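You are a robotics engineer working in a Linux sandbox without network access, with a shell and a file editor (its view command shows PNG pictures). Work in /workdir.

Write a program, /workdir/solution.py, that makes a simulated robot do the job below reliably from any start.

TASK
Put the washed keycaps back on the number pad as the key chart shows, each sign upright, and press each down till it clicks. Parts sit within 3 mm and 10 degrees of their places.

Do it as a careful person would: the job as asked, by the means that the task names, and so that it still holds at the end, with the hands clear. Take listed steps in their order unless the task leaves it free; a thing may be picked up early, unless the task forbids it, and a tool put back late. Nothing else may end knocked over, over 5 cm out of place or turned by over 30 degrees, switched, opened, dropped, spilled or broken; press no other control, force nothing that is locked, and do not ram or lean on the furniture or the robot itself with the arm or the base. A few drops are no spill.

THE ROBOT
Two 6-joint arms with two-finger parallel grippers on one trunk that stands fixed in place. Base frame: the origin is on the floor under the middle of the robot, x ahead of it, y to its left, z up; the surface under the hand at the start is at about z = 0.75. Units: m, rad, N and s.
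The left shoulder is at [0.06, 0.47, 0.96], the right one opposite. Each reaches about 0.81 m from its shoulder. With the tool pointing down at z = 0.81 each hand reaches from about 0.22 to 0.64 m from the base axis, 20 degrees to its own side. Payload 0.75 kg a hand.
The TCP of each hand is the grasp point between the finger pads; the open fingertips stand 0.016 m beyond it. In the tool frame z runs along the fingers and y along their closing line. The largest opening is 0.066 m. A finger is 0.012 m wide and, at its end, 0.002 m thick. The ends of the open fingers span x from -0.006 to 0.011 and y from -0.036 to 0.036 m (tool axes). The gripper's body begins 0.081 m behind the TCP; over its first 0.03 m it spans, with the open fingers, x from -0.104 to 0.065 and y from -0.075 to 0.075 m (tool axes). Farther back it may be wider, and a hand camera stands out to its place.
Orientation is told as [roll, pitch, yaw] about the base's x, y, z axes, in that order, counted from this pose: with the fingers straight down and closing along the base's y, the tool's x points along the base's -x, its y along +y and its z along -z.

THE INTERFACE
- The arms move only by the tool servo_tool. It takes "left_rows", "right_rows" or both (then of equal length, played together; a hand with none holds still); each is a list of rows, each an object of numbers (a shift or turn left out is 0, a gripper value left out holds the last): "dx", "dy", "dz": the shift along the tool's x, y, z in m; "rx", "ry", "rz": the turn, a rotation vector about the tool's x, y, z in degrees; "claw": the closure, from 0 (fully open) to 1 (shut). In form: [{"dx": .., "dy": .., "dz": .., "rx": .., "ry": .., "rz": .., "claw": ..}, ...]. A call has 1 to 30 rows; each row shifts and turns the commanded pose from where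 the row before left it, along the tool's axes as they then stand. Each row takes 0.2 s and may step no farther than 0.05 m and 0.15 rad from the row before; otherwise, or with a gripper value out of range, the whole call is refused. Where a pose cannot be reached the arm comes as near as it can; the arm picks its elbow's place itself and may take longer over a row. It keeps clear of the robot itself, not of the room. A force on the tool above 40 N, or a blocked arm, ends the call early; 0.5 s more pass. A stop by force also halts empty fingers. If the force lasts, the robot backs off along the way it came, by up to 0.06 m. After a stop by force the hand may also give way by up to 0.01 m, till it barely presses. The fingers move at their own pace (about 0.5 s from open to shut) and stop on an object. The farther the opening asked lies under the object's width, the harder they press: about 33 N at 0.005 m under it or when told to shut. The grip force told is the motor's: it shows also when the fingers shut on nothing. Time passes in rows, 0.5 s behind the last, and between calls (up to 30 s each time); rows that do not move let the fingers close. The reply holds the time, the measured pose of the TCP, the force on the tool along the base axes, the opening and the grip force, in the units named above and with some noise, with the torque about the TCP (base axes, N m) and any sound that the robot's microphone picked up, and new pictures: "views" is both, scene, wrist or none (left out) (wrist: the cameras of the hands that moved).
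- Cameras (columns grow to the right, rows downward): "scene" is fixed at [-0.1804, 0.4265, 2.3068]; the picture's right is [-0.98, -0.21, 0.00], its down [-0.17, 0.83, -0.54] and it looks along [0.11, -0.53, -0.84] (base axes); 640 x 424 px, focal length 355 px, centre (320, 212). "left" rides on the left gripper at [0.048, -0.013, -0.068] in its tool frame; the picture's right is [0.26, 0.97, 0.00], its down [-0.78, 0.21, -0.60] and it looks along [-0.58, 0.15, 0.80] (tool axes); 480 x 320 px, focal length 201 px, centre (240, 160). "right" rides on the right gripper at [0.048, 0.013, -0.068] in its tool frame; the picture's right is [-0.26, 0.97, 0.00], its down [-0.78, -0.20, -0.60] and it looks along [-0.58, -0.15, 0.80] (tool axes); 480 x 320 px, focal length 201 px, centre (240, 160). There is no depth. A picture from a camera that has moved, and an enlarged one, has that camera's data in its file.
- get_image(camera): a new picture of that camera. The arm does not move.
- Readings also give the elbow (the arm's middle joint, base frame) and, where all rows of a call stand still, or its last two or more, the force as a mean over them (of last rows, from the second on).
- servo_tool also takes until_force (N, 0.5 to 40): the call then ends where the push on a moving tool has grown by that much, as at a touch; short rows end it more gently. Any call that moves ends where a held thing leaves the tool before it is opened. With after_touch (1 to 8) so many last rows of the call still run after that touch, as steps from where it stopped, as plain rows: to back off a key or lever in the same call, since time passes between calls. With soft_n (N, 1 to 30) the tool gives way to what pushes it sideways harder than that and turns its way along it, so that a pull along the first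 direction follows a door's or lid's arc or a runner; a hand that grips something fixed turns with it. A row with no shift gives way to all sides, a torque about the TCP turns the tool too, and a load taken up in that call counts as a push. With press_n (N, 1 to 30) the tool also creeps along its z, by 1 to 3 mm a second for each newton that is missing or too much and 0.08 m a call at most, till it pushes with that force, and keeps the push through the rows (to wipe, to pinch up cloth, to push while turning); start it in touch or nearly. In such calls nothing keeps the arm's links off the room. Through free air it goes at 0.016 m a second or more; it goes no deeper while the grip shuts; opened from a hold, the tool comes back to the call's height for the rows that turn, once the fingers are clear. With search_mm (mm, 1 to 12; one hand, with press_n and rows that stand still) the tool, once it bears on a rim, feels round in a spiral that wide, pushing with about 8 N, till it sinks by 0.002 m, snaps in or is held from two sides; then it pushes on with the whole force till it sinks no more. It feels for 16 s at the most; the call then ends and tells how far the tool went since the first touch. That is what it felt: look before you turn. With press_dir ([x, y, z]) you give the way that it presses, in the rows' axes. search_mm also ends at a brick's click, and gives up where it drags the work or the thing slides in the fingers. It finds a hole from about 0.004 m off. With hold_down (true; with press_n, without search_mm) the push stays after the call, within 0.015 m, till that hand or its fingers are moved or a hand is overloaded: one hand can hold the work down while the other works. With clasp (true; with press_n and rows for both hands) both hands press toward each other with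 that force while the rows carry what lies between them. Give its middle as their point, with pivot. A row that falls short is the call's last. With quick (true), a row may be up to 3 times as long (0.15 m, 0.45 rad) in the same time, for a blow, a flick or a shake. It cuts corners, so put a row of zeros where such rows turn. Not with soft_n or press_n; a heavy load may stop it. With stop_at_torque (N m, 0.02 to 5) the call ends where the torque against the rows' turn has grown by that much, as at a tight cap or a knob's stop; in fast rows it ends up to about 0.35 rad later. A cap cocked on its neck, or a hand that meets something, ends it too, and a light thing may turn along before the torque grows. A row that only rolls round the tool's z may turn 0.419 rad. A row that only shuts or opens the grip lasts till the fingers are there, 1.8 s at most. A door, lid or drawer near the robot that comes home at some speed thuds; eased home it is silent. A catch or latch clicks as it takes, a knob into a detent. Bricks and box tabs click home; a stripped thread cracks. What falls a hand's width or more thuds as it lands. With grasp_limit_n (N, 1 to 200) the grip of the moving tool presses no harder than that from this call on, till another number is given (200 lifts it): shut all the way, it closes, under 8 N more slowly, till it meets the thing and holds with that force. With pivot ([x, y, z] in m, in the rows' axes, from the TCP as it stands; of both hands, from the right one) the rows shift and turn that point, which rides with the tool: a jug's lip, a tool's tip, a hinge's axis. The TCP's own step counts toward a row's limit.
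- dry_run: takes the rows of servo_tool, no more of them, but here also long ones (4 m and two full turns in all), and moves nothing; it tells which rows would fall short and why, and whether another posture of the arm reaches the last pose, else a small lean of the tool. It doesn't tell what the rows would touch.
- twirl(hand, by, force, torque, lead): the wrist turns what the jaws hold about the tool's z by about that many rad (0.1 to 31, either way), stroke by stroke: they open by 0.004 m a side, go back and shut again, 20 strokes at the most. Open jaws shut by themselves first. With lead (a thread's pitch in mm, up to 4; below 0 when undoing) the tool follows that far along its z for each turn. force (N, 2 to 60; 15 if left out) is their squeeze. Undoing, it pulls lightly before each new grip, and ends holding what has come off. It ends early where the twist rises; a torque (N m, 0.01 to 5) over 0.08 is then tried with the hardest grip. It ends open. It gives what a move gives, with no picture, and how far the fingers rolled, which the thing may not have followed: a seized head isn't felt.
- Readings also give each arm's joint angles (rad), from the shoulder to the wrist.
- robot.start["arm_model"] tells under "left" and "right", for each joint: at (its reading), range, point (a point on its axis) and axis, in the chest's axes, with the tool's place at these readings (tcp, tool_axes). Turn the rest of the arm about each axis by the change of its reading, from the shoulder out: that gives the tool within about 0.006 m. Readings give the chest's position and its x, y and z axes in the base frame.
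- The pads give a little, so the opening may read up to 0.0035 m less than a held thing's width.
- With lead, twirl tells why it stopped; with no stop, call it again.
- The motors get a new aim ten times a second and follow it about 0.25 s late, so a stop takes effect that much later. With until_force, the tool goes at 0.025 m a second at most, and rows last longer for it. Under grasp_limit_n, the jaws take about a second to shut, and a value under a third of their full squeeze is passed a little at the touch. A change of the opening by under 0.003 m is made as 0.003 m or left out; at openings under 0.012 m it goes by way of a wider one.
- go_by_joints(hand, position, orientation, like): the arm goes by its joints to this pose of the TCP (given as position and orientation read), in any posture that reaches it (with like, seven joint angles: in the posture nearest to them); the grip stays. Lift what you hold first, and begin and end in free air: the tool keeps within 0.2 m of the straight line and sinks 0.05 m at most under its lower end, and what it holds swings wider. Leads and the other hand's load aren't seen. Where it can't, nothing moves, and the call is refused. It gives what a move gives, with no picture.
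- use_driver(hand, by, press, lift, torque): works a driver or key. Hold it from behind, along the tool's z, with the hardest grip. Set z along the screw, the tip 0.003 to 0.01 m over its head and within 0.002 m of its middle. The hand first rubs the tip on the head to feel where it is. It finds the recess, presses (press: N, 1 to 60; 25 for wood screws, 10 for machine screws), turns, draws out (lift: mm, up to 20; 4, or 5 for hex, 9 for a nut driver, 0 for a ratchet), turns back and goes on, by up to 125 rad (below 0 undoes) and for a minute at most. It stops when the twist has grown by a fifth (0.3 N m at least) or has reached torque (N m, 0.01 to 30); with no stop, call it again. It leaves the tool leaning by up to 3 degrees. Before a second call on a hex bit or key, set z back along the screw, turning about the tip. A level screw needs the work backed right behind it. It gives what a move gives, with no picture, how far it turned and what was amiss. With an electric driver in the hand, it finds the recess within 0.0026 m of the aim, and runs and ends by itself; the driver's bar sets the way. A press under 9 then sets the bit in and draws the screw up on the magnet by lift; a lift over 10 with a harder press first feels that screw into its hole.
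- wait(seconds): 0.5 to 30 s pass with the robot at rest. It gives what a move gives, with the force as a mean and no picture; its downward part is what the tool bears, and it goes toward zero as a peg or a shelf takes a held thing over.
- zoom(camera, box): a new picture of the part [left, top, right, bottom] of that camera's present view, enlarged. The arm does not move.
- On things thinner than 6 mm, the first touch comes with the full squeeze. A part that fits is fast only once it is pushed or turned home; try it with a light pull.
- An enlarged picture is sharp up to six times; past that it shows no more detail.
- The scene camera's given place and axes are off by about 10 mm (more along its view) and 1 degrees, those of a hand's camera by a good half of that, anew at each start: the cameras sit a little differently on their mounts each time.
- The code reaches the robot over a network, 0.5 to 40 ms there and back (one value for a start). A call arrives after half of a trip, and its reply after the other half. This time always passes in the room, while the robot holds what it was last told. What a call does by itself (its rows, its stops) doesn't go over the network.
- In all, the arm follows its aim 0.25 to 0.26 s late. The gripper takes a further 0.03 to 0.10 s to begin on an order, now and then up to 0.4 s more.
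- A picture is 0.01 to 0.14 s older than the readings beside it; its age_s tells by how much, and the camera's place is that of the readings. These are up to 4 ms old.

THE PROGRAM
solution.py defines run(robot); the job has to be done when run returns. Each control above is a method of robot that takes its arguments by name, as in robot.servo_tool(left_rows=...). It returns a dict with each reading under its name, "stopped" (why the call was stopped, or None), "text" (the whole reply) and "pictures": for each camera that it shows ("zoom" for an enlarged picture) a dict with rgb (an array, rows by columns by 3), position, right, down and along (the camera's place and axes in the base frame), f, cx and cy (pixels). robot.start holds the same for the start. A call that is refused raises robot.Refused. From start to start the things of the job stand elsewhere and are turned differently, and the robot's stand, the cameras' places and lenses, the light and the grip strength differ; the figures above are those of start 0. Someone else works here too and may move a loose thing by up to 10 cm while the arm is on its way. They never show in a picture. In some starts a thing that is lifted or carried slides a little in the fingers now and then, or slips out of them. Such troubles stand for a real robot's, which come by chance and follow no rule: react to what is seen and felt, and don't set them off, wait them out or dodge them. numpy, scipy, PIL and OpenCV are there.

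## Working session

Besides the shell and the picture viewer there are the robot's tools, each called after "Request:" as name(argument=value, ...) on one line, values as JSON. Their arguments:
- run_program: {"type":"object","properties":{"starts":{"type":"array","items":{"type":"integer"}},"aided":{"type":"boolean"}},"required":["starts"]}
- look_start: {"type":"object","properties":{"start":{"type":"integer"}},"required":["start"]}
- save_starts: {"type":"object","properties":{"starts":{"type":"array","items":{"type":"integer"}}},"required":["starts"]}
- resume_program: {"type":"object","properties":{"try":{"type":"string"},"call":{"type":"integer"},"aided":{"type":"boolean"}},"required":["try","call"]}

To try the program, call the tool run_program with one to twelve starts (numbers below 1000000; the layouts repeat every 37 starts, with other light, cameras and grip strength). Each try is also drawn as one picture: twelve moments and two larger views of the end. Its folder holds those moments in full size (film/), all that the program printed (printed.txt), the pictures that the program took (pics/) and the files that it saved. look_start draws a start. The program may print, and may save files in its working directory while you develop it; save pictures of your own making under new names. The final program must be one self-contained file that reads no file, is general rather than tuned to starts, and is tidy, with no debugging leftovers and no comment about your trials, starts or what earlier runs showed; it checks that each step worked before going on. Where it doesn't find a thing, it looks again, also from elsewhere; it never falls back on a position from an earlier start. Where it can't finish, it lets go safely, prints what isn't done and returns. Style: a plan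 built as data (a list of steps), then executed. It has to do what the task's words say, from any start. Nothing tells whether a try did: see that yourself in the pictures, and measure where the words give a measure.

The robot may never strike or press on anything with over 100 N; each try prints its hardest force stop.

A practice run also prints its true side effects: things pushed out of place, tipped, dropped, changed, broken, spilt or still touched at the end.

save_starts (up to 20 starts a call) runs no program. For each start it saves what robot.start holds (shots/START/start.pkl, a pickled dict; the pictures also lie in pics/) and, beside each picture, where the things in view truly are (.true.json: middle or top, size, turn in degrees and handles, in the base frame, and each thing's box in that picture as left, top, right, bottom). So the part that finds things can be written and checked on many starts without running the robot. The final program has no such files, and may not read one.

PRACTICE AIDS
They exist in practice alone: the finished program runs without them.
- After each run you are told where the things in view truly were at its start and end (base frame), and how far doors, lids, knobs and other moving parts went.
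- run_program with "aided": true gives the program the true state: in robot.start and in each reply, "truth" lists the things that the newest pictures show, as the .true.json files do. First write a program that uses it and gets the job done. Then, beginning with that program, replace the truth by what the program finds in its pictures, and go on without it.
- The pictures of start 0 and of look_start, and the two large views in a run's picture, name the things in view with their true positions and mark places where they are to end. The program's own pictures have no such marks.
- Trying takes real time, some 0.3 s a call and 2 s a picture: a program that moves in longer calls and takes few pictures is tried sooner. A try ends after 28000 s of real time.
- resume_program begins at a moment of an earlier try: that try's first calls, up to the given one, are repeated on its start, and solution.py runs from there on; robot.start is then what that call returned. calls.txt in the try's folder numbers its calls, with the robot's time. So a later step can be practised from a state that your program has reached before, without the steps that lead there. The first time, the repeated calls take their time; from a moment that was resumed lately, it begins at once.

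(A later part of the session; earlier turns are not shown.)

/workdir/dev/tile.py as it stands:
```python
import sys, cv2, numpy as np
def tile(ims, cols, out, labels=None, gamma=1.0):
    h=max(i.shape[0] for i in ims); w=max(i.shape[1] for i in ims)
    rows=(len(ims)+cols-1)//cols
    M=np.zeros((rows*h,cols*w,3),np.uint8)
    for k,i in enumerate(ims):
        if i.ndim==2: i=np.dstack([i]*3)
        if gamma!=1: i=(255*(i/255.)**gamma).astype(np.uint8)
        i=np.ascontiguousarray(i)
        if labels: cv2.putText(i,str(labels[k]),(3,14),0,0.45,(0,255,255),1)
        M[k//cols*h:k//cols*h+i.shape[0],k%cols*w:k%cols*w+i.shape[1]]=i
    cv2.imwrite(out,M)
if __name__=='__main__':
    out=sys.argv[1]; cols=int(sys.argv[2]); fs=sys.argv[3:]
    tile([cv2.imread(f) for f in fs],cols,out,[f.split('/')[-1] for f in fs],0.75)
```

Request:
run_program(starts=[941147,302306,787196,63255,190536,137628,451130,569087,299322,462014,659632,124021])

```text
start 941147: the program ran to its end; ended at 831 s after 679 calls; force stops 0; side effects: none; picture: runs/024_start941147/film.png
truly, at the start (base frame, m): number pad middle [0.495, -0.01, 0.768], turned -90.0 degrees; keycap middle [0.392, 0.253, 0.764], turned -96.0 degrees; keycap middle [0.556, -0.245, 0.764], turned -70.0 degrees; keycap middle [0.377, 0.306, 0.764], turned -70.0 degrees; keycap middle [0.551, 0.313, 0.764], turned -86.0 degrees; keycap middle [0.459, 0.145, 0.764], turned -89.0 degrees; keycap middle [0.426, -0.138, 0.764], turned -145.0 degrees; keycap middle [0.375, 0.14, 0.764], turned -100.0 degrees; long keycap middle [0.556, 0.142, 0.764], turned -108.0 degrees; keycap middle [0.461, 0.316, 0.764], turned -82.0 degrees; keycap middle [0.467, 0.215, 0.764], turned 145.0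 degrees; keycap middle [0.461, -0.334, 0.764], turned -99.0 degrees; keycap middle [0.375, -0.335, 0.764], turned -76.0 degrees; keycap middle [0.558, -0.332, 0.764], turned -106.0 degrees; keycap middle [0.465, -0.246, 0.764], turned -75.0 degrees; long keycap middle [0.373, -0.244, 0.764], turned -104.0 degrees
truly, at the end (base frame, m): number pad middle [0.495, -0.004, 0.768], turned -90.0 degrees; keycap middle [0.553, 0.045, 0.782], turned -91.0 degrees; keycap middle [0.553, 0.012, 0.782], turned -90.0 degrees; keycap middle [0.553, -0.021, 0.782], turned -90.0 degrees; keycap middle [0.553, -0.054, 0.782], turned -91.0 degrees; keycap middle [0.52, 0.045, 0.782], turned -90.0 degrees; keycap middle [0.52, 0.012, 0.782], turned -90.0 degrees; keycap middle [0.52, -0.021, 0.782], turned -90.0 degrees; long keycap middle [0.503, -0.054, 0.782], turned -90.0 degrees; keycap middle [0.487, 0.045, 0.782], turned -90.0 degrees; keycap middle [0.487, 0.012, 0.782], turned -90.0 degrees; keycap middle [0.487, -0.021, 0.782], turned -90.0 degrees; keycap middle [0.454, 0.045, 0.782], turned -90.0 degrees; keycap middle [0.454, 0.012, 0.782], turned -90.0 degrees; keycap middle [0.454, -0.021, 0.782], turned -90.0 degrees; long keycap middle [0.437, -0.054, 0.782], turned -90.0 degrees
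All caps are on their stems and pressed home.

start 302306: the program ran to its end; ended at 781 s after 653 calls; force stops 0; side effects: none; picture: runs/024_start302306/film.png
truly, at the start (base frame, m): number pad middle [0.495, 0.04, 0.768], turned -90.0 degrees; keycap middle [0.372, 0.278, 0.764], turned -92.0 degrees; keycap middle [0.521, -0.185, 0.764], turned -62.0 degrees; keycap middle [0.333, 0.354, 0.764], turned 170.0 degrees; keycap middle [0.595, 0.354, 0.764], turned -166.0 degrees; keycap middle [0.459, 0.195, 0.764], turned -89.0 degrees; keycap middle [0.442, -0.081, 0.764], turned 29.0 degrees; keycap middle [0.375, 0.19, 0.764], turned -100.0 degrees; long keycap middle [0.556, 0.192, 0.764], turned -108.0 degrees; keycap middle [0.461, 0.366, 0.764], turned -82.0 degrees; keycap middle [0.463, 0.278, 0.764], turned -110.0 degrees; keycap middle [0.461, -0.284, 0.764], turned -99.0 degrees; keycap middle [0.403, -0.292, 0.764], turned 34.0 degrees; keycap middle [0.545, -0.247, 0.764], turned -95.0 degrees; keycap middle [0.445, -0.19, 0.764], turned 130.0 degrees; long keycap middle [0.373, -0.194, 0.764], turned -104.0 degrees
truly, at the end (base frame, m): number pad middle [0.495, 0.037, 0.768], turned -90.0 degrees; keycap middle [0.553, 0.086, 0.782], turned -90.0 degrees; keycap middle [0.553, 0.053, 0.782], turned -89.0 degrees; keycap middle [0.553, 0.02, 0.782], turned -90.0 degrees; keycap middle [0.553, -0.013, 0.782], turned -90.0 degrees; keycap middle [0.52, 0.086, 0.782], turned -89.0 degrees; keycap middle [0.52, 0.053, 0.782], turned -89.0 degrees; keycap middle [0.52, 0.02, 0.782], turned -90.0 degrees; long keycap middle [0.504, -0.013, 0.782], turned -90.0 degrees; keycap middle [0.487, 0.086, 0.782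], turned -90.0 degrees; keycap middle [0.487, 0.053, 0.782], turned -89.0 degrees; keycap middle [0.487, 0.02, 0.782], turned -90.0 degrees; keycap middle [0.454, 0.086, 0.782], turned -90.0 degrees; keycap middle [0.454, 0.053, 0.782], turned -90.0 degrees; keycap middle [0.454, 0.02, 0.782], turned -90.0 degrees; long keycap middle [0.438, -0.013, 0.782], turned -90.0 degrees
All caps are on their stems and pressed home.

start 787196: the program ran to its end; ended at 835 s after 674 calls; force stops 0; side effects: none; picture: runs/024_start787196/film.png
truly, at the start (base frame, m): number pad middle [0.445, -0.01, 0.768], turned -90.0 degrees; keycap middle [0.322, 0.228, 0.764], turned -92.0 degrees; keycap middle [0.506, -0.245, 0.764], turned -70.0 degrees; keycap middle [0.308, 0.306, 0.764], turned 113.0 degrees; keycap middle [0.501, 0.313, 0.764], turned -86.0 degrees; keycap middle [0.409, 0.145, 0.764], turned -89.0 degrees; keycap middle [0.457, -0.149, 0.764], turned 46.0 degrees; keycap middle [0.325, 0.14, 0.764], turned -100.0 degrees; long keycap middle [0.506, 0.142, 0.764], turned -108.0 degrees; keycap middle [0.411, 0.316, 0.764], turned -82.0 degrees; keycap middle [0.425, 0.24, 0.764], turned -25.0 degrees; keycap middle [0.411, -0.334, 0.764], turned -99.0 degrees; keycap middle [0.325, -0.335, 0.764], turned -76.0 degrees; keycap middle [0.415, -0.246, 0.764], turned -75.0 degrees; long keycap middle [0.285, -0.231, 0.764], turned -170.0 degrees; long keycap middle [0.504, 0.221, 0.764], turned -71.0 degrees
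truly, at the end (base frame, m): number pad middle [0.445, -0.009, 0.768], turned -90.0 degrees; keycap middle [0.503, 0.04, 0.782], turned -90.0 degrees; keycap middle [0.503, 0.007, 0.782], turned -90.0 degrees; keycap middle [0.503, -0.026, 0.782], turned -91.0 degrees; keycap middle [0.502, -0.059, 0.782], turned -91.0 degrees; keycap middle [0.47, 0.04, 0.782], turned -90.0 degrees; keycap middle [0.47, 0.007, 0.782], turned -90.0 degrees; keycap middle [0.47, -0.026, 0.782], turned -90.0 degrees; long keycap middle [0.453, -0.059, 0.782], turned -90.0 degrees; keycap middle [0.437, 0.04, 0.782], turned -90.0 degrees; keycap middle [0.437, 0.007, 0.782], turned -90.0 degrees; keycap middle [0.437, -0.026, 0.782], turned -90.0 degrees; keycap middle [0.404, 0.04, 0.782], turned -90.0 degrees; keycap middle [0.404, 0.007, 0.782], turned -90.0 degrees; keycap middle [0.404, -0.026, 0.782], turned -90.0 degrees; long keycap middle [0.387, -0.059, 0.782], turned -90.0 degrees
All caps are on their stems and pressed home.

start 63255: the program ran to its end; ended at 759 s after 623 calls; force stops 0; side effects: none; picture: runs/024_start63255/film.png
truly, at the start (base frame, m): number pad middle [0.445, 0.09, 0.768], turned -90.0 degrees; keycap middle [0.322, 0.328, 0.764], turned -92.0 degrees; keycap middle [0.506, -0.145, 0.764], turned -70.0 degrees; keycap middle [0.326, 0.406, 0.764], turned -70.0 degrees; keycap middle [0.501, 0.413, 0.764], turned -85.0 degrees; keycap middle [0.409, 0.245, 0.764], turned -89.0 degrees; keycap middle [0.441, -0.051, 0.764], turned -65.0 degrees; keycap middle [0.325, 0.24, 0.764], turned -100.0 degrees; long keycap middle [0.506, 0.242, 0.764], turned -108.0 degrees; keycap middle [0.411, 0.416, 0.764],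 turned -82.0 degrees; keycap middle [0.413, 0.329, 0.764], turned -110.0 degrees; keycap middle [0.29, -0.219, 0.764], turned 18.0 degrees; keycap middle [0.508, -0.232, 0.764], turned -106.0 degrees; keycap middle [0.415, -0.145, 0.764], turned -75.0 degrees; long keycap middle [0.247, -0.147, 0.764], turned 34.0 degrees; long keycap middle [0.504, 0.321, 0.764], turned -71.0 degrees
truly, at the end (base frame, m): number pad middle [0.436, 0.082, 0.768], turned -92.0 degrees; keycap middle [0.495, 0.129, 0.782], turned -92.0 degrees; keycap middle [0.494, 0.096, 0.782], turned -91.0 degrees; keycap middle [0.493, 0.063, 0.782], turned -92.0 degrees; keycap middle [0.492, 0.03, 0.782], turned -92.0 degrees; keycap middle [0.462, 0.13, 0.782], turned -92.0 degrees; keycap middle [0.461, 0.097, 0.782], turned -91.0 degrees; keycap middle [0.46, 0.064, 0.782], turned -92.0 degrees; long keycap middle [0.443, 0.032, 0.782], turned -92.0 degrees; keycap middle [0.429, 0.131, 0.782], turned -92.0 degrees; keycap middle [0.428, 0.098, 0.782], turned -92.0 degrees; keycap middle [0.427, 0.065, 0.782], turned -91.0 degrees; keycap middle [0.397, 0.133, 0.782], turned -92.0 degrees; keycap middle [0.395, 0.1, 0.782], turned -91.0 degrees; keycap middle [0.394, 0.067, 0.782], turned -91.0 degrees; long keycap middle [0.377, 0.034, 0.782], turned -92.0 degrees
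Setback: the left arm did not get through (stopped in row 6 (left hand): the held thing left the tool; the commanded pose is now the measured one).
All caps are on their stems and pressed home.

start 190536: the program ran to its end; ended at 849 s after 683 calls; force stops 0; side effects: none; picture: runs/024_start190536/film.png
truly, at the start (base frame, m): number pad middle [0.435, -0.061, 0.768], turned -89.0 degrees; keycap middle [0.307, 0.174, 0.764], turned -91.0 degrees; keycap middle [0.501, -0.294, 0.764], turned -69.0 degrees; keycap middle [0.287, 0.251, 0.764], turned 13.0 degrees; keycap middle [0.484, 0.264, 0.764], turned -84.0 degrees; keycap middle [0.396, 0.094, 0.764], turned -88.0 degrees; keycap middle [0.413, -0.211, 0.764], turned -84.0 degrees; keycap middle [0.312, 0.066, 0.764], turned -139.0 degrees; long keycap middle [0.493, 0.092, 0.764], turned -106.0 degrees; keycap middle [0.395, 0.264, 0.764], turned -81.0 degrees; keycap middle [0.398, 0.177, 0.764], turned -109.0 degrees; keycap middle [0.408, -0.385, 0.764], turned -98.0 degrees; keycap middle [0.297, -0.405, 0.764], turned 94.0 degrees; keycap middle [0.566, -0.368, 0.764], turned -52.0 degrees; keycap middle [0.386, -0.299, 0.764], turned 134.0 degrees; long keycap middle [0.226, -0.297, 0.763], turned 138.0 degrees
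truly, at the end (base frame, m): number pad middle [0.432, -0.055, 0.768], turned -89.0 degrees; keycap middle [0.49, -0.103, 0.782], turned -89.0 degrees; keycap middle [0.456, -0.005, 0.782], turned -89.0 degrees; keycap middle [0.457, -0.071, 0.782], turned -89.0 degrees; long keycap middle [0.441, -0.104, 0.782], turned -89.0 degrees; keycap middle [0.423, -0.005, 0.782], turned -89.0 degrees; keycap middle [0.423, -0.038, 0.782], turned -89.0 degrees; keycap middle [0.424, -0.071, 0.782], turned -89.0 degrees; keycap middle [0.39, -0.006, 0.782], turned -89.0 degrees; keycap middle [0.39, -0.039, 0.782], turned -89.0 degrees; keycap middle [0.391, -0.072, 0.782], turned -89.0 degrees; long keycap middle [0.375, -0.105, 0.782], turned -89.0 degrees; long keycap middle [0.357, -0.023, 0.782], turned -89.0 degrees; keycap middle [0.358, -0.072, 0.782], turned -89.0 degrees; blue parts board middle [0.395, -0.061, 0.753], turned -89.0 degrees
Setback: cap ENT cannot be made out in the hand.
All caps are on their stems and pressed home.

start 137628: the program ran to its end; ended at 901 s after 748 calls; force stops 0; side effects: none; picture: runs/024_start137628/film.png
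truly, at the start (base frame, m): number pad middle [0.532, 0.041, 0.768], turned -89.0 degrees; keycap middle [0.406, 0.277, 0.764], turned -91.0 degrees; keycap middle [0.559, -0.185, 0.764], turned 97.0 degrees; keycap middle [0.41, 0.356, 0.764], turned -70.0 degrees; keycap middle [0.635, 0.344, 0.764], turned 35.0 degrees; keycap middle [0.495, 0.196, 0.764], turned -89.0 degrees; keycap middle [0.496, -0.098, 0.764], turned 174.0 degrees; keycap middle [0.41, 0.19, 0.764], turned -99.0 degrees; long keycap middle [0.591, 0.194, 0.764], turned -107.0 degrees; keycap middle [0.494, 0.367, 0.764], turned -82.0 degrees; keycap middle [0.498, 0.28, 0.764], turned -109.0 degrees; keycap middle [0.503, -0.283, 0.764], turned -99.0 degrees; keycap middle [0.382, -0.275, 0.764], turned -125.0 degrees; keycap middle [0.593, -0.238, 0.764], turned -50.0 degrees; keycap middle [0.506, -0.194, 0.764], turned -74.0 degrees; long keycap middle [0.413, -0.194, 0.764], turned -103.0 degrees
truly, at the end (base frame, m): number pad middle [0.536, 0.043, 0.768], turned -89.0 degrees; keycap middle [0.593, 0.093, 0.782], turned -89.0 degrees; keycap middle [0.594, 0.06, 0.782], turned -89.0 degrees; keycap middle [0.594, 0.027, 0.782], turned -89.0 degrees; keycap middle [0.595, -0.006, 0.782], turned -89.0 degrees; keycap middle [0.56, 0.093, 0.782], turned -89.0 degrees; keycap middle [0.561, 0.06, 0.782], turned -89.0 degrees; keycap middle [0.561, 0.027, 0.782], turned -89.0 degrees; long keycap middle [0.545, -0.007, 0.782], turned -89.0 degrees; keycap middle [0.527, 0.092, 0.782], turned -89.0 degrees; keycap middle [0.528, 0.059, 0.782], turned -89.0 degrees; keycap middle [0.528, 0.026, 0.782], turned -89.0 degrees; keycap middle [0.494, 0.092, 0.782], turned -89.0 degrees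; keycap middle [0.495, 0.059, 0.782], turned -88.0 degrees; keycap middle [0.495, 0.026, 0.782], turned -88.0 degrees; long keycap middle [0.479, -0.008, 0.782], turned -89.0 degrees
Setback: cap ENT is not where it was.
All caps are on their stems and pressed home.

start 451130: the program ran to its end; ended at 856 s after 689 calls; force stops 0; side effects: none; picture: runs/024_start451130/film.png
truly, at the start (base frame, m): number pad middle [0.495, -0.01, 0.768], turned -90.0 degrees; keycap middle [0.372, 0.228, 0.764], turned -92.0 degrees; keycap middle [0.556, -0.245, 0.764], turned -70.0 degrees; keycap middle [0.332, 0.318, 0.764], turned -63.0 degrees; keycap middle [0.551, 0.313, 0.764], turned -85.0 degrees; keycap middle [0.462, 0.154, 0.764], turned 112.0 degrees; keycap middle [0.496, -0.179, 0.764], turned -80.0 degrees; keycap middle [0.375, 0.14, 0.764], turned -100.0 degrees; long keycap middle [0.556, 0.142, 0.764], turned -108.0 degrees; keycap middle [0.461, 0.316, 0.764], turned -82.0 degrees; keycap middle [0.463, 0.229, 0.764], turned -110.0 degrees; keycap middle [0.461, -0.334, 0.764], turned -99.0 degrees; keycap middle [0.312, -0.357, 0.764], turned -113.0 degrees; keycap middle [0.558, -0.332, 0.764], turned -106.0 degrees; keycap middle [0.465, -0.245, 0.764], turned -75.0 degrees; long keycap middle [0.29, -0.227, 0.764], turned -175.0 degrees
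truly, at the end (base frame, m): number pad middle [0.496, -0.008, 0.768], turned -91.0 degrees; keycap middle [0.554, 0.04, 0.782], turned -91.0 degrees; keycap middle [0.554, 0.007, 0.782], turned -91.0 degrees; keycap middle [0.553, -0.026, 0.782], turned -92.0 degrees; keycap middle [0.553, -0.059, 0.782], turned -92.0 degrees; keycap middle [0.521, 0.041, 0.782], turned -91.0 degrees; keycap middle [0.521, 0.008, 0.782], turned -91.0 degrees; keycap middle [0.52, -0.025, 0.782], turned -91.0 degrees; long keycap middle [0.503, -0.058, 0.782], turned -91.0 degrees; keycap middle [0.488, 0.041, 0.782], turned -91.0 degrees; keycap middle [0.488, 0.008, 0.782], turned -90.0 degrees; keycap middle [0.487, -0.025, 0.782], turned -91.0 degrees; keycap middle [0.455, 0.042, 0.782], turned -91.0 degrees; keycap middle [0.455, 0.009, 0.782], turned -91.0 degrees; keycap middle [0.454, -0.024, 0.782], turned -91.0 degrees; long keycap middle [0.437, -0.057, 0.782], turned -91.0 degrees
Setback: cap 5 is not where it was.
All caps are on their stems and pressed home.

start 569087: the program ran to its end; ended at 821 s after 691 calls; force stops 0; side effects: none; picture: runs/024_start569087/film.png
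truly, at the start (base frame, m): number pad middle [0.495, -0.01, 0.768], turned -90.0 degrees; keycap middle [0.38, 0.243, 0.764], turned -135.0 degrees; keycap middle [0.556, -0.245, 0.764], turned -70.0 degrees; keycap middle [0.377, 0.306, 0.764], turned -70.0 degrees; keycap middle [0.551, 0.313, 0.764], turned -86.0 degrees; keycap middle [0.473, 0.146, 0.764], turned -160.0 degrees; keycap middle [0.47, -0.16, 0.764], turned -85.0 degrees; keycap middle [0.375, 0.14, 0.764], turned -100.0 degrees; long keycap middle [0.556, 0.142, 0.764], turned -108.0 degrees; keycap middle [0.461, 0.316, 0.764], turned -82.0 degrees; keycap middle [0.488, 0.235, 0.764], turned 171.0 degrees; keycap middle [0.345, -0.335, 0.764], turned -139.0 degrees; keycap middle [0.558, -0.332, 0.764], turned -106.0 degrees; keycap middle [0.465, -0.246, 0.764], turned -75.0 degrees; long keycap middle [0.303, -0.228, 0.764], turned -127.0 degrees; long keycap middle [0.554, 0.221, 0.764], turned -71.0 degrees
truly, at the end (base frame, m): number pad middle [0.493, -0.007, 0.768], turned -90.0 degrees; keycap middle [0.551, 0.043, 0.782], turned -90.0 degrees; keycap middle [0.551, 0.01, 0.782], turned -90.0 degrees; keycap middle [0.551, -0.023, 0.782], turned -91.0 degrees; keycap middle [0.551, -0.056, 0.782], turned -91.0 degrees; keycap middle [0.518, 0.043, 0.782], turned -91.0 degrees; keycap middle [0.518, 0.01, 0.782], turned -91.0 degrees; keycap middle [0.518, -0.023, 0.782], turned -90.0 degrees; long keycap middle [0.501, -0.056, 0.782], turned -90.0 degrees; keycap middle [0.485, 0.043, 0.782], turned -90.0 degrees; keycap middle [0.485, 0.01, 0.782], turned -91.0 degrees; keycap middle [0.485, -0.023, 0.782], turned -90.0 degrees; keycap middle [0.452, 0.043, 0.782], turned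 -91.0 degrees; keycap middle [0.452, 0.01, 0.782], turned -90.0 degrees; keycap middle [0.452, -0.023, 0.782], turned -89.0 degrees; long keycap middle [0.435, -0.056, 0.782], turned -90.0 degrees
All caps are on their stems and pressed home.

start 299322: the program ran to its end; ended at 826 s after 697 calls; force stops 0; side effects: none; picture: runs/024_start299322/film.png
truly, at the start (base frame, m): number pad middle [0.545, 0.04, 0.768], turned -90.0 degrees; keycap middle [0.422, 0.278, 0.764], turned -92.0 degrees; keycap middle [0.606, -0.195, 0.764], turned -70.0 degrees; keycap middle [0.427, 0.356, 0.764], turned -70.0 degrees; keycap middle [0.625, 0.372, 0.764], turned -35.0 degrees; keycap middle [0.509, 0.195, 0.764], turned -89.0 degrees; keycap middle [0.541, -0.092, 0.764], turned 80.0 degrees; keycap middle [0.425, 0.19, 0.764], turned -100.0 degrees; long keycap middle [0.606, 0.192, 0.764], turned -108.0 degrees; keycap middle [0.511, 0.366, 0.764], turned -82.0 degrees; keycap middle [0.513, 0.278, 0.764], turned -110.0 degrees; keycap middle [0.511, -0.284, 0.764], turned -99.0 degrees; keycap middle [0.366, -0.284, 0.764], turned -77.0 degrees; keycap middle [0.625, -0.264, 0.764], turned -9.0 degrees; keycap middle [0.515, -0.196, 0.764], turned -75.0 degrees; long keycap middle [0.368, -0.155, 0.764], turned -76.0 degrees
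truly, at the end (base frame, m): number pad middle [0.545, 0.039, 0.768], turned -91.0 degrees; keycap middle [0.604, 0.088, 0.782], turned -90.0 degrees; keycap middle [0.603, 0.055, 0.782], turned -91.0 degrees; keycap middle [0.603, 0.022, 0.782], turned -91.0 degrees; keycap middle [0.602, -0.011, 0.782], turned -91.0 degrees; keycap middle [0.571, 0.088, 0.782], turned -91.0 degrees; keycap middle [0.57, 0.055, 0.782], turned -91.0 degrees; keycap middle [0.57, 0.022, 0.782], turned -91.0 degrees; long keycap middle [0.553, -0.01, 0.782], turned -91.0 degrees; keycap middle [0.538, 0.089, 0.782], turned -90.0 degrees; keycap middle [0.538, 0.056, 0.782], turned -91.0 degrees; keycap middle [0.537, 0.023, 0.782], turned -90.0 degrees; keycap middle [0.505, 0.089, 0.782], turned -91.0 degrees; keycap middle [0.505, 0.057, 0.782], turned -91.0 degrees; keycap middle [0.504, 0.024, 0.782], turned -91.0 degrees; long keycap middle [0.487, -0.009, 0.782], turned -91.0 degrees
All caps are on their stems and pressed home.

start 462014: the program ran to its end; ended at 762 s after 641 calls; force stops 0; side effects: none; picture: runs/024_start462014/film.png
truly, at the start (base frame, m): number pad middle [0.45, 0.089, 0.768], turned -90.0 degrees; keycap middle [0.344, 0.347, 0.764], turned 60.0 degrees; keycap middle [0.511, -0.146, 0.764], turned -70.0 degrees; keycap middle [0.331, 0.405, 0.764], turned -70.0 degrees; keycap middle [0.573, 0.386, 0.764], turned -96.0 degrees; keycap middle [0.414, 0.244, 0.764], turned -89.0 degrees; keycap middle [0.449, -0.04, 0.764], turned -141.0 degrees; keycap middle [0.33, 0.238, 0.764], turned -100.0 degrees; long keycap middle [0.511, 0.241, 0.764], turned -107.0 degrees; keycap middle [0.416, 0.414, 0.764],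 turned -82.0 degrees; keycap middle [0.407, 0.303, 0.764], turned -79.0 degrees; keycap middle [0.417, -0.235, 0.764], turned -99.0 degrees; keycap middle [0.272, -0.281, 0.764], turned -3.0 degrees; keycap middle [0.525, -0.228, 0.764], turned -89.0 degrees; keycap middle [0.421, -0.147, 0.764], turned -75.0 degrees; long keycap middle [0.258, -0.154, 0.764], turned -49.0 degrees
truly, at the end (base frame, m): number pad middle [0.451, 0.087, 0.768], turned -90.0 degrees; keycap middle [0.51, 0.136, 0.782], turned -90.0 degrees; keycap middle [0.51, 0.103, 0.782], turned -90.0 degrees; keycap middle [0.509, 0.07, 0.782], turned -90.0 degrees; keycap middle [0.509, 0.037, 0.782], turned -90.0 degrees; keycap middle [0.477, 0.137, 0.782], turned -90.0 degrees; keycap middle [0.477, 0.104, 0.782], turned -90.0 degrees; keycap middle [0.476, 0.071, 0.782], turned -90.0 degrees; long keycap middle [0.46, 0.038, 0.782], turned -90.0 degrees; keycap middle [0.444, 0.137, 0.782], turned -90.0 degrees; keycap middle [0.444, 0.104, 0.782], turned -90.0 degrees; keycap middle [0.443, 0.071, 0.782], turned -89.0 degrees; keycap middle [0.411, 0.137, 0.782], turned -91.0 degrees; keycap middle [0.411, 0.104, 0.782], turned -90.0 degrees; keycap middle [0.41, 0.071, 0.782], turned -90.0 degrees; long keycap middle [0.394, 0.038, 0.782], turned -90.0 degrees
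Setback: cap DEL is not where it was.
All caps are on their stems and pressed home.

start 659632: the program ran to its end; ended at 923 s after 759 calls; force stops 0; side effects: none; picture: runs/024_start659632/film.png
truly, at the start (base frame, m): number pad middle [0.495, -0.01, 0.768], turned -90.0 degrees; keycap middle [0.372, 0.228, 0.764], turned -92.0 degrees; keycap middle [0.508, -0.232, 0.764], turned 171.0 degrees; keycap middle [0.32, 0.293, 0.764], turned 179.0 degrees; keycap middle [0.595, 0.291, 0.764], turned -82.0 degrees; keycap middle [0.459, 0.145, 0.764], turned -89.0 degrees; keycap middle [0.47, -0.16, 0.764], turned -85.0 degrees; keycap middle [0.375, 0.14, 0.764], turned -100.0 degrees; long keycap middle [0.556, 0.142, 0.764], turned -108.0 degrees; keycap middle [0.461, 0.316, 0.764], turned -82.0 degrees; keycap middle [0.451, 0.211, 0.764], turned 68.0 degrees; keycap middle [0.461, -0.334, 0.764], turned -99.0 degrees; keycap middle [0.331, -0.393, 0.764], turned -35.0 degrees; keycap middle [0.571, -0.315, 0.764], turned -70.0 degrees; keycap middle [0.465, -0.246, 0.764], turned -75.0 degrees; long keycap middle [0.289, -0.227, 0.764], turned 67.0 degrees
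truly, at the end (base frame, m): number pad middle [0.502, -0.01, 0.768], turned -89.0 degrees; keycap middle [0.559, 0.041, 0.782], turned -89.0 degrees; keycap middle [0.56, 0.008, 0.782], turned -88.0 degrees; keycap middle [0.561, -0.025, 0.782], turned -89.0 degrees; keycap middle [0.561, -0.058, 0.782], turned -89.0 degrees; keycap middle [0.526, 0.04, 0.782], turned -89.0 degrees; keycap middle [0.527, 0.008, 0.782], turned -89.0 degrees; keycap middle [0.528, -0.025, 0.782], turned -89.0 degrees; long keycap middle [0.512, -0.059, 0.782], turned -89.0 degrees; keycap middle [0.493, 0.04, 0.782], turned -89.0 degrees; keycap middle [0.494, 0.007, 0.782], turned -88.0 degrees; keycap middle [0.495, -0.026, 0.782], turned -88.0 degrees; keycap middle [0.46, 0.039, 0.782], turned -89.0 degrees; keycap middle [0.461, 0.006, 0.782], turned -88.0 degrees; keycap middle [0.462, -0.027, 0.782], turned -88.0 degrees; long keycap middle [0.446, -0.06, 0.782], turned -89.0 degrees
Setback: the fingers have missed the key.
All caps are on their stems and pressed home.

start 124021: the program ran to its end; ended at 898 s after 720 calls; force stops 0; side effects: none; picture: runs/024_start124021/film.png
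truly, at the start (base frame, m): number pad middle [0.445, 0.04, 0.768], turned -90.0 degrees; keycap middle [0.331, 0.311, 0.764], turned 64.0 degrees; keycap middle [0.506, -0.195, 0.764], turned -70.0 degrees; keycap middle [0.327, 0.356, 0.764], turned -70.0 degrees; keycap middle [0.536, 0.362, 0.764], turned -145.0 degrees; keycap middle [0.409, 0.195, 0.764], turned -89.0 degrees; keycap middle [0.438, -0.124, 0.764], turned 161.0 degrees; keycap middle [0.325, 0.19, 0.764], turned -100.0 degrees; long keycap middle [0.506, 0.192, 0.764], turned -108.0 degrees; keycap middle [0.411, 0.366, 0.764], turned -82.0 degrees; keycap middle [0.436, 0.28, 0.764], turned 157.0 degrees; keycap middle [0.296, -0.301, 0.764], turned 153.0 degrees; keycap middle [0.534, -0.267, 0.764], turned -24.0 degrees; keycap middle [0.442, -0.208, 0.764], turned 157.0 degrees; long keycap middle [0.276, -0.244, 0.764], turned 82.0 degrees; long keycap middle [0.504, 0.271, 0.764], turned -71.0 degrees
truly, at the end (base frame, m): number pad middle [0.443, 0.031, 0.768], turned -90.0 degrees; keycap middle [0.501, 0.081, 0.782], turned -89.0 degrees; keycap middle [0.501, 0.048, 0.782], turned -89.0 degrees; keycap middle [0.501, 0.015, 0.782], turned -90.0 degrees; keycap middle [0.501, -0.018, 0.782], turned -90.0 degrees; keycap middle [0.468, 0.081, 0.782], turned -89.0 degrees; keycap middle [0.468, 0.048, 0.782], turned -90.0 degrees; keycap middle [0.468, 0.015, 0.782], turned -89.0 degrees; long keycap middle [0.452, -0.018, 0.782], turned -90.0 degrees; keycap middle [0.435, 0.081, 0.782], turned -90.0 degrees; keycap middle [0.435, 0.048, 0.782], turned -90.0 degrees; keycap middle [0.435, 0.015, 0.782], turned -89.0 degrees; keycap middle [0.402, 0.081, 0.782], turned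 -90.0 degrees; keycap middle [0.402, 0.048, 0.782], turned -89.0 degrees; keycap middle [0.402, 0.015, 0.782], turned -90.0 degrees; long keycap middle [0.386, -0.018, 0.782], turned -90.0 degrees
Setback: cap DEL is not where it was.
Setback: cap / sits askew in the hand.
All caps are on their stems and pressed home.
```

```bash
cd /workdir; cat dev/ends.py; python3 dev/ends.py 024; cat dev/zs.py; grep -n "left the tool" runs/024_start63255/calls.txt | head; sed -n 1,5p runs/024_start63255/calls.txt | cut -c1-300
```

```text
import sys,glob,cv2,numpy as np
sys.path.insert(0,'/workdir/dev')
from tile import tile
run=sys.argv[1]; ims=[];names=[]
for d in sorted(glob.glob(f'/workdir/runs/{run}_start*'),key=lambda d:int(d.split('start')[1])):
    fs=sorted(glob.glob(d+'/pics/*.png'),key=lambda f:int(f.split('/')[-1].split('_')[0]))
    f=[f for f in fs if 'zoom' not in f][-1]
    ims.append(cv2.imread(f)); names.append(d.split('_')[-1])
tile(ims,3,'/workdir/view/a.png',names,.8)
import sys,glob,cv2,numpy as np
sys.path.insert(0,'/workdir/dev')
from tile import tile
# zs.py RUN start lo hi [cols] [scale] [kind] : pictures by call number
run,s,lo,hi=sys.argv[1],sys.argv[2],int(sys.argv[3]),int(sys.argv[4]); cols=int(sys.argv[5]) if len(sys.argv)>5 else 4
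sc=float(sys.argv[6]) if len(sys.argv)>6 else .75; kind=sys.argv[7] if len(sys.argv)>7 else ''
fs=sorted(glob.glob(f'/workdir/runs/{run}_start{s}/pics/*{kind}.png'),key=lambda f:int(f.split('/')[-1].split('_')[0]))
fs=fs[3:]; ids=[int(l.split()[0]) for l in open(f'/workdir/runs/{run}_start{s}/calls.txt') if l.split()[3] in('zoom','get_image')]
assert len(ids)==len(fs),(len(ids),len(fs)); nm=dict(zip(fs,ids)); fs=[f for f in fs if lo<=nm[f]<=hi]
ims=[]
for f in fs:
    im=cv2.resize(cv2.imread(f),(int(480*sc),int(320*sc)),interpolation=cv2.INTER_AREA); cv2.putText(im,f'{s}:{nm[f]} '+f.split('/')[-1][:-4],(2,12),0,.4,(0,255,255),1); ims.append(im)
while len(ims)%cols: ims.append(ims[0]*0)
cv2.imwrite('/workdir/view/a.png',np.vstack([np.hstack(ims[i:i+cols]) for i in range(0,len(ims),cols)])); print(len(fs))
1 1.9 s servo_tool
2 4.7 s servo_tool
3 4.7 s get_image
4 6.8 s servo_tool
5 6.8 s get_image
```

View /workdir/view/a.png

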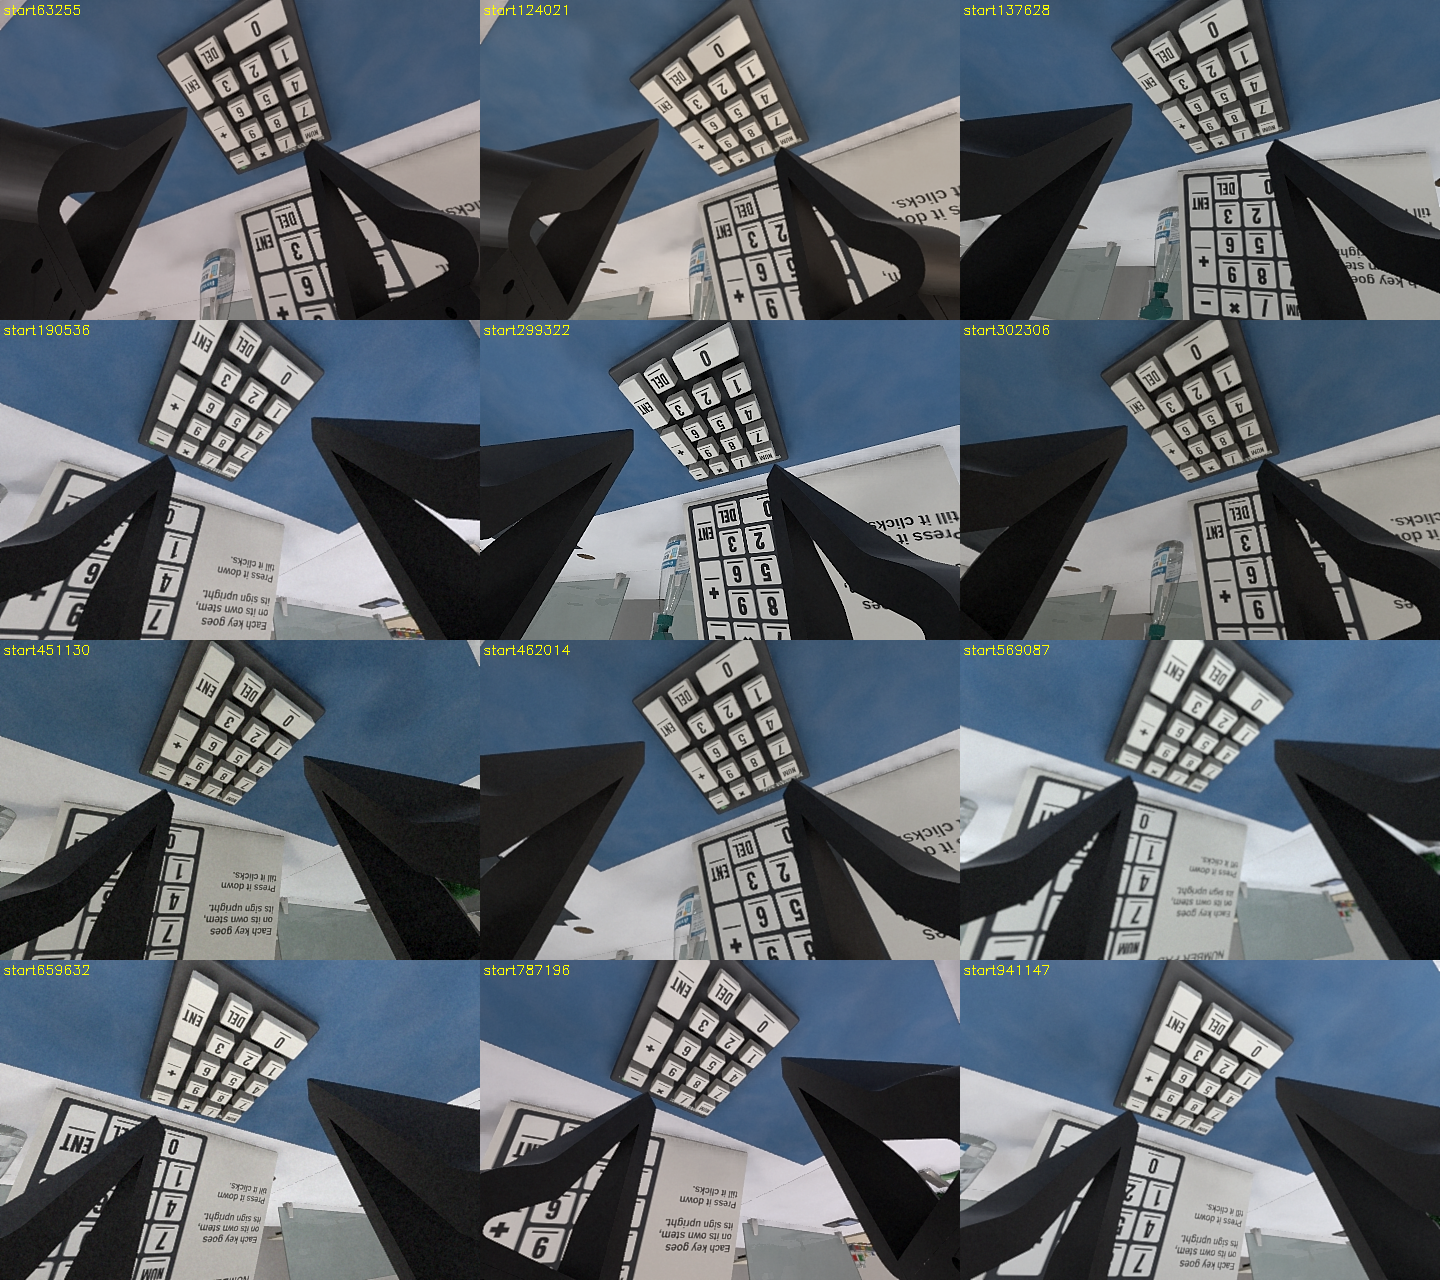

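```bash
cd /workdir && cat runs/024_start63255/printed.txt; ls runs/024_start63255; grep -n -v -E "servo_tool$|get_image$|zoom$" runs/024_start63255/calls.txt | head; tail -3 runs/024_start63255/calls.txt
```

```text
Setback: the left arm did not get through (stopped in row 6 (left hand): the held thing left the tool; the commanded pose is now the measured one).
All caps are on their stems and pressed home.
calls.txt
film
film.png
pics
printed.txt
solution.py
564:564 705.8 s go_by_joints
621 756.1 s zoom
622 756.2 s zoom
623 759.1 s servo_tool
```

View /workdir/runs/024_start190536/film.png

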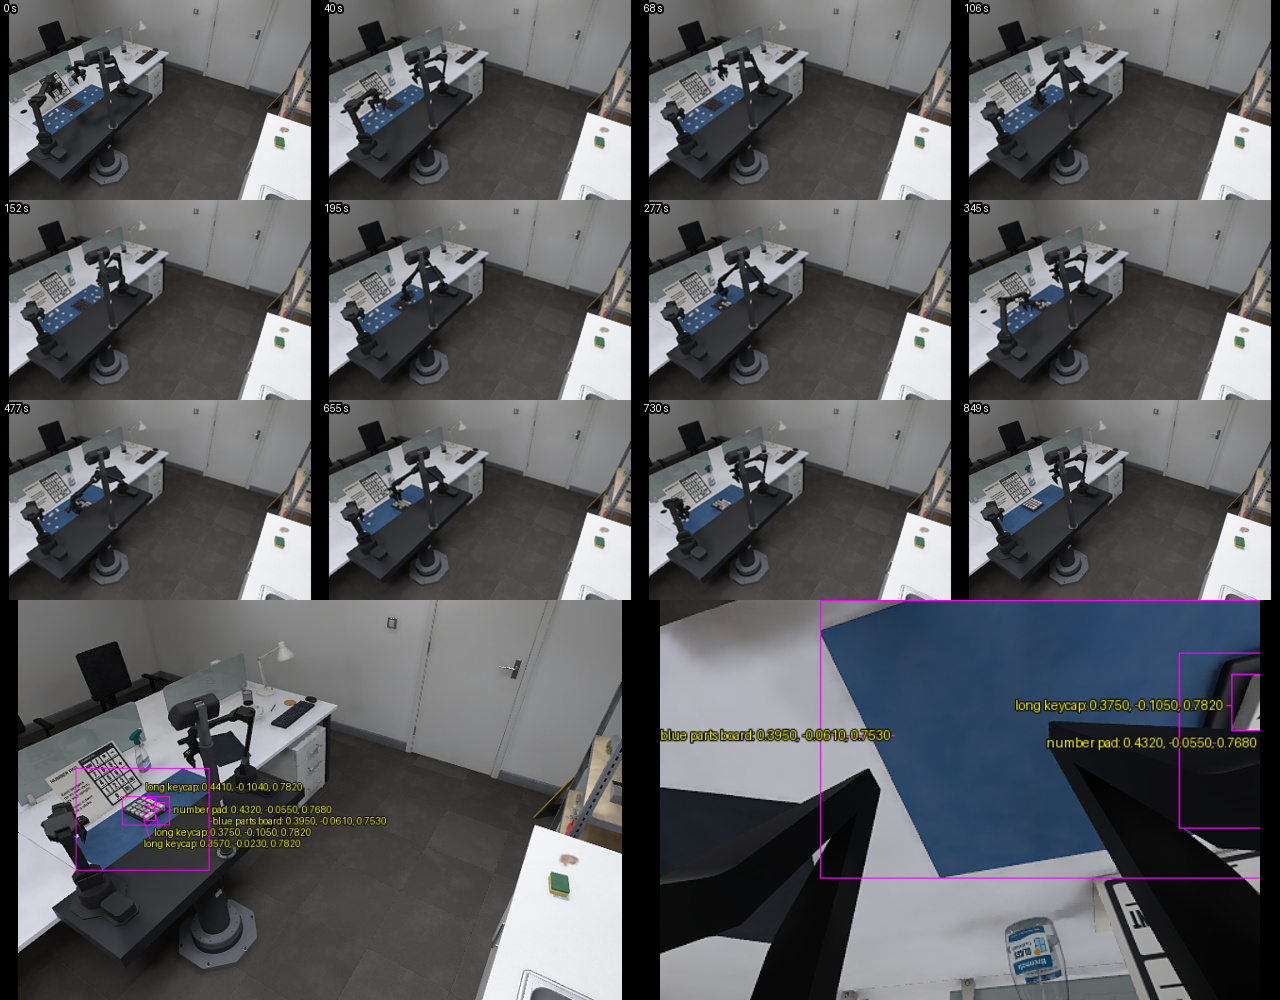

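View /workdir/runs/024_start63255/film.png

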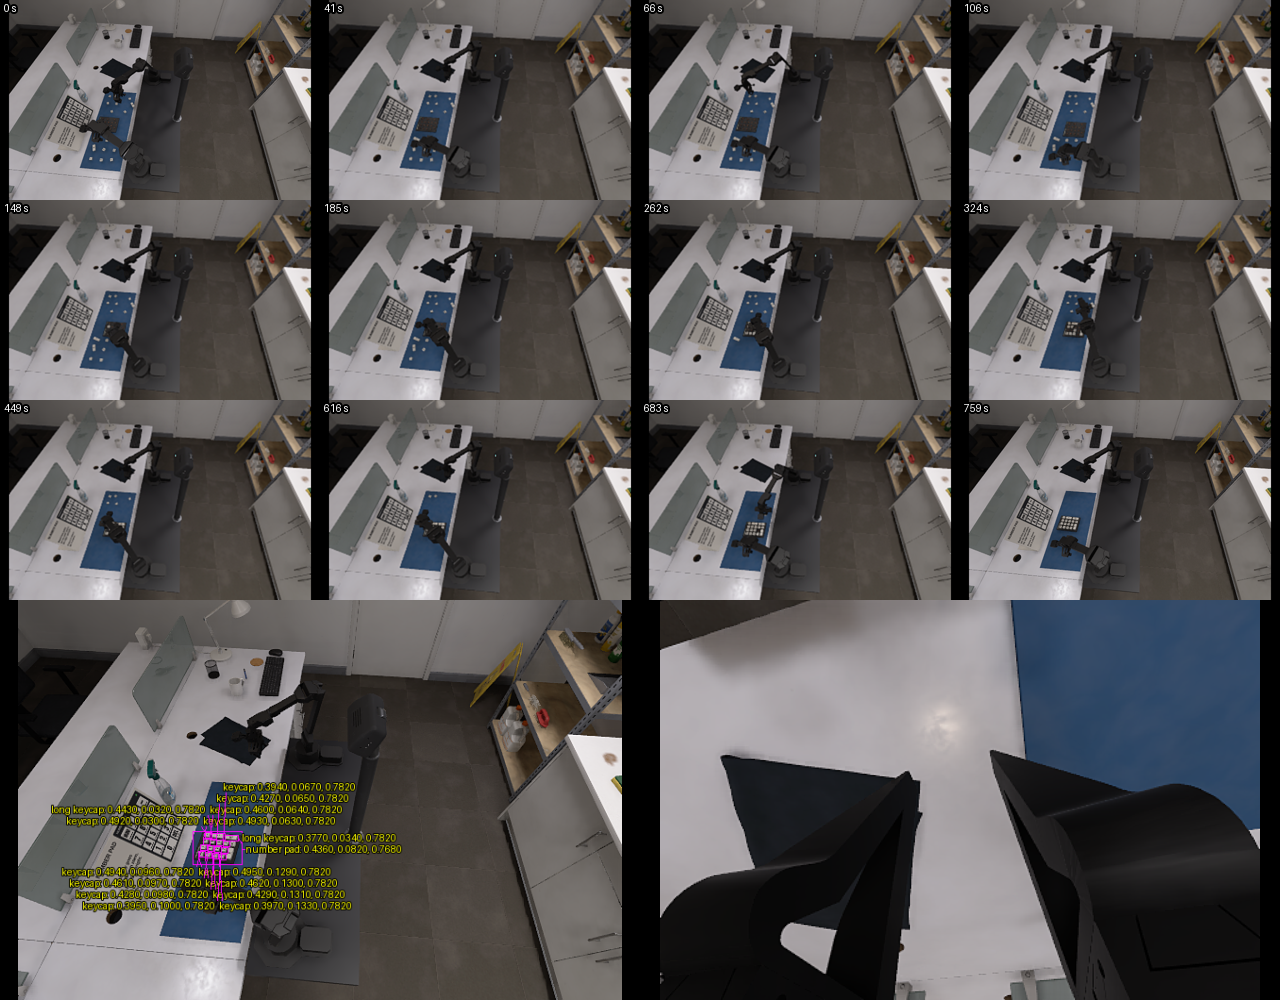

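```bash
cd /workdir && python3 - <<'E'
import glob
d='runs/024_start63255'
fs=sorted(glob.glob(d+'/pics/*.png'),key=lambda f:int(f.split('/')[-1].split('_')[0]))[3:]
it=iter(fs); out=''
for l in open(d+'/calls.txt'):
    p=l.split(); n=int(p[0])
    if p[3] in('zoom','get_image'):
        f=next(it); c='z' if p[3]=='zoom' else ('L' if 'left' in f else 'R')
    else: c='.'
    if n%100==1: out+=f'\n{n:4d} '
    out+=c
print(out)
E
python3 dev/zs.py 024 63255 40 110 6 .5
```

```text
   1 ..R.R.R.R..L.L.L.L.L..R..Lzzzzzzz.Lzzz..Rzzzzzz.R..Lzzzz.L.L...L.L.L....L.z.z....Lz.zL.L.L.....z.z..
 101 ..Lz.zL.L.L......z.z....Lz.zL.L.L.....z.z....Lz.zL.L.L.....z.z....Lz.zL.L.L....z.z....Lz.zL.L.L.....
 201 z.z....Lz.zL.L.L.....z.z....Lz.zL.L.L......z.z....Lz.zL.L.L......z.z....z.....z...z.z....Lz.zL.L.L..
 301 ....z.z....z.....z...z.z....Lz.zL.L.L......z.z....z.....z..z.z.....Lz.zL.L.L......z.z....z.....z...z
 401 .z....Lz.zL.L.L......z.z.....z.....z...z.z....Lz.zL.L.L......z.z....z.....z..z.z.....Lz.zL.L.L......
 501 z.z.....z.....z...z.z....Lz.zL.L.L......z.z....z.....z...z.z.....L.L.z.z......Lz.zL.L.L.....Lzzzzz.L
 601 .L...L.L.L....L.Lzzzzz.
34
```

View /workdir/view/a.png

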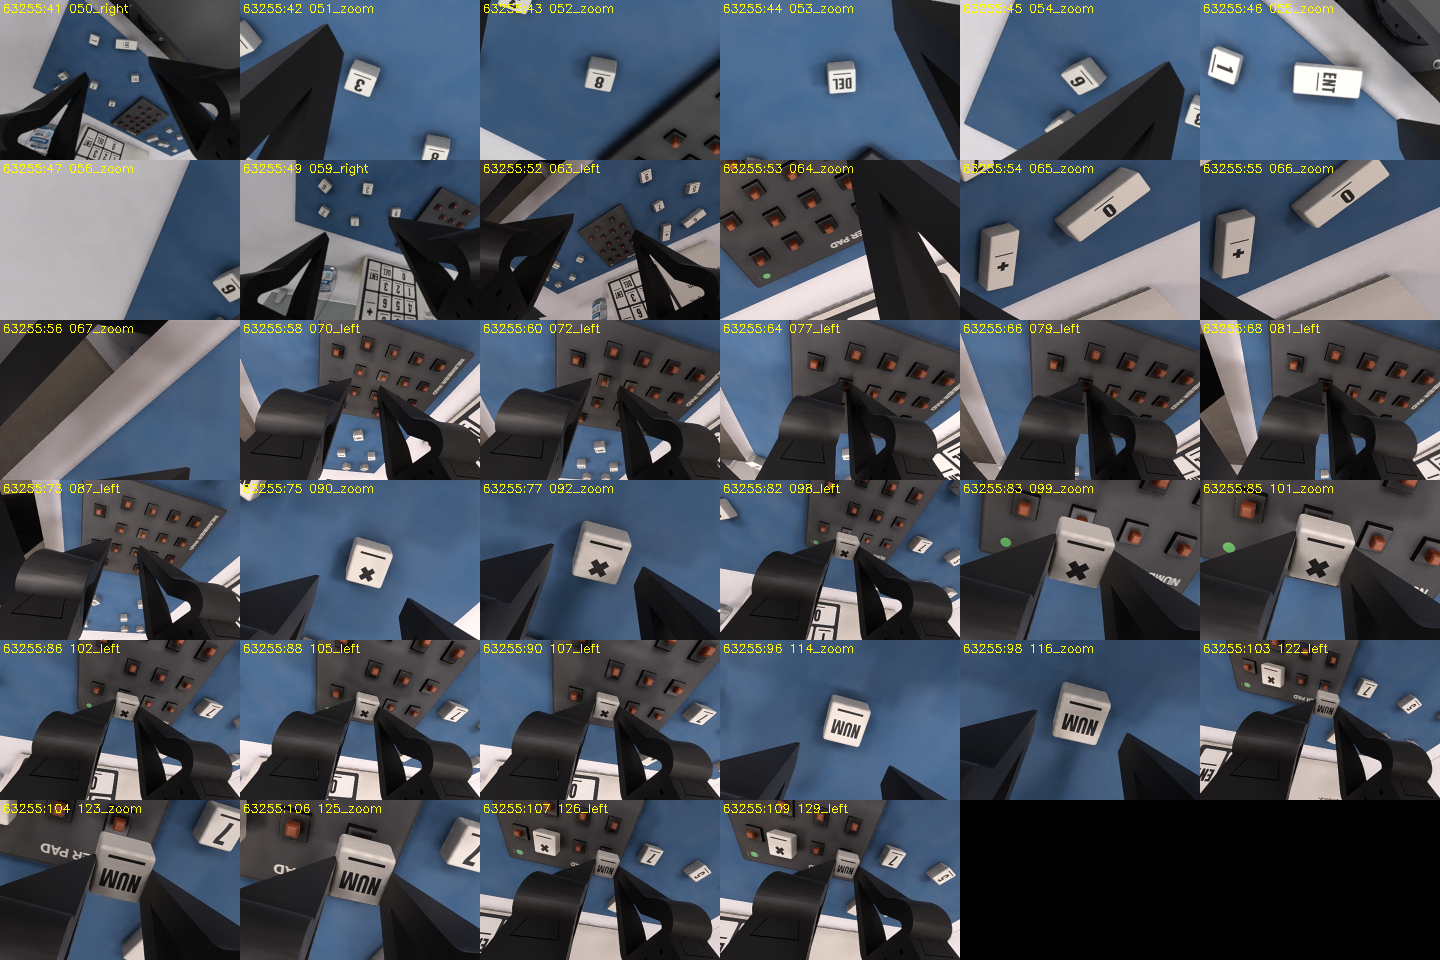

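```bash
cd /workdir && sed -n 552,580p runs/024_start63255/calls.txt; python3 dev/zs.py 024 63255 540 594 5 .6
```

```text
552 688.4 s servo_tool
553 690.1 s servo_tool
554 690.2 s zoom
555 693.9 s servo_tool
556 697.5 s servo_tool
557 698.6 s servo_tool
558 698.7 s zoom
559 700.4 s servo_tool
560 700.4 s zoom
561 702.0 s servo_tool
562 702.9 s servo_tool
563 705.0 s servo_tool
564 705.8 s go_by_joints
565 707.9 s servo_tool
566 707.9 s get_image
567 709.9 s servo_tool
568 710.0 s get_image
569 713.0 s servo_tool
570 713.0 s zoom
571 714.7 s servo_tool
572 714.7 s zoom
573 715.9 s servo_tool
574 717.4 s servo_tool
575 718.8 s servo_tool
576 719.7 s servo_tool
577 721.7 s servo_tool
578 723.8 s servo_tool
579 723.8 s get_image
580 723.9 s zoom
18
```

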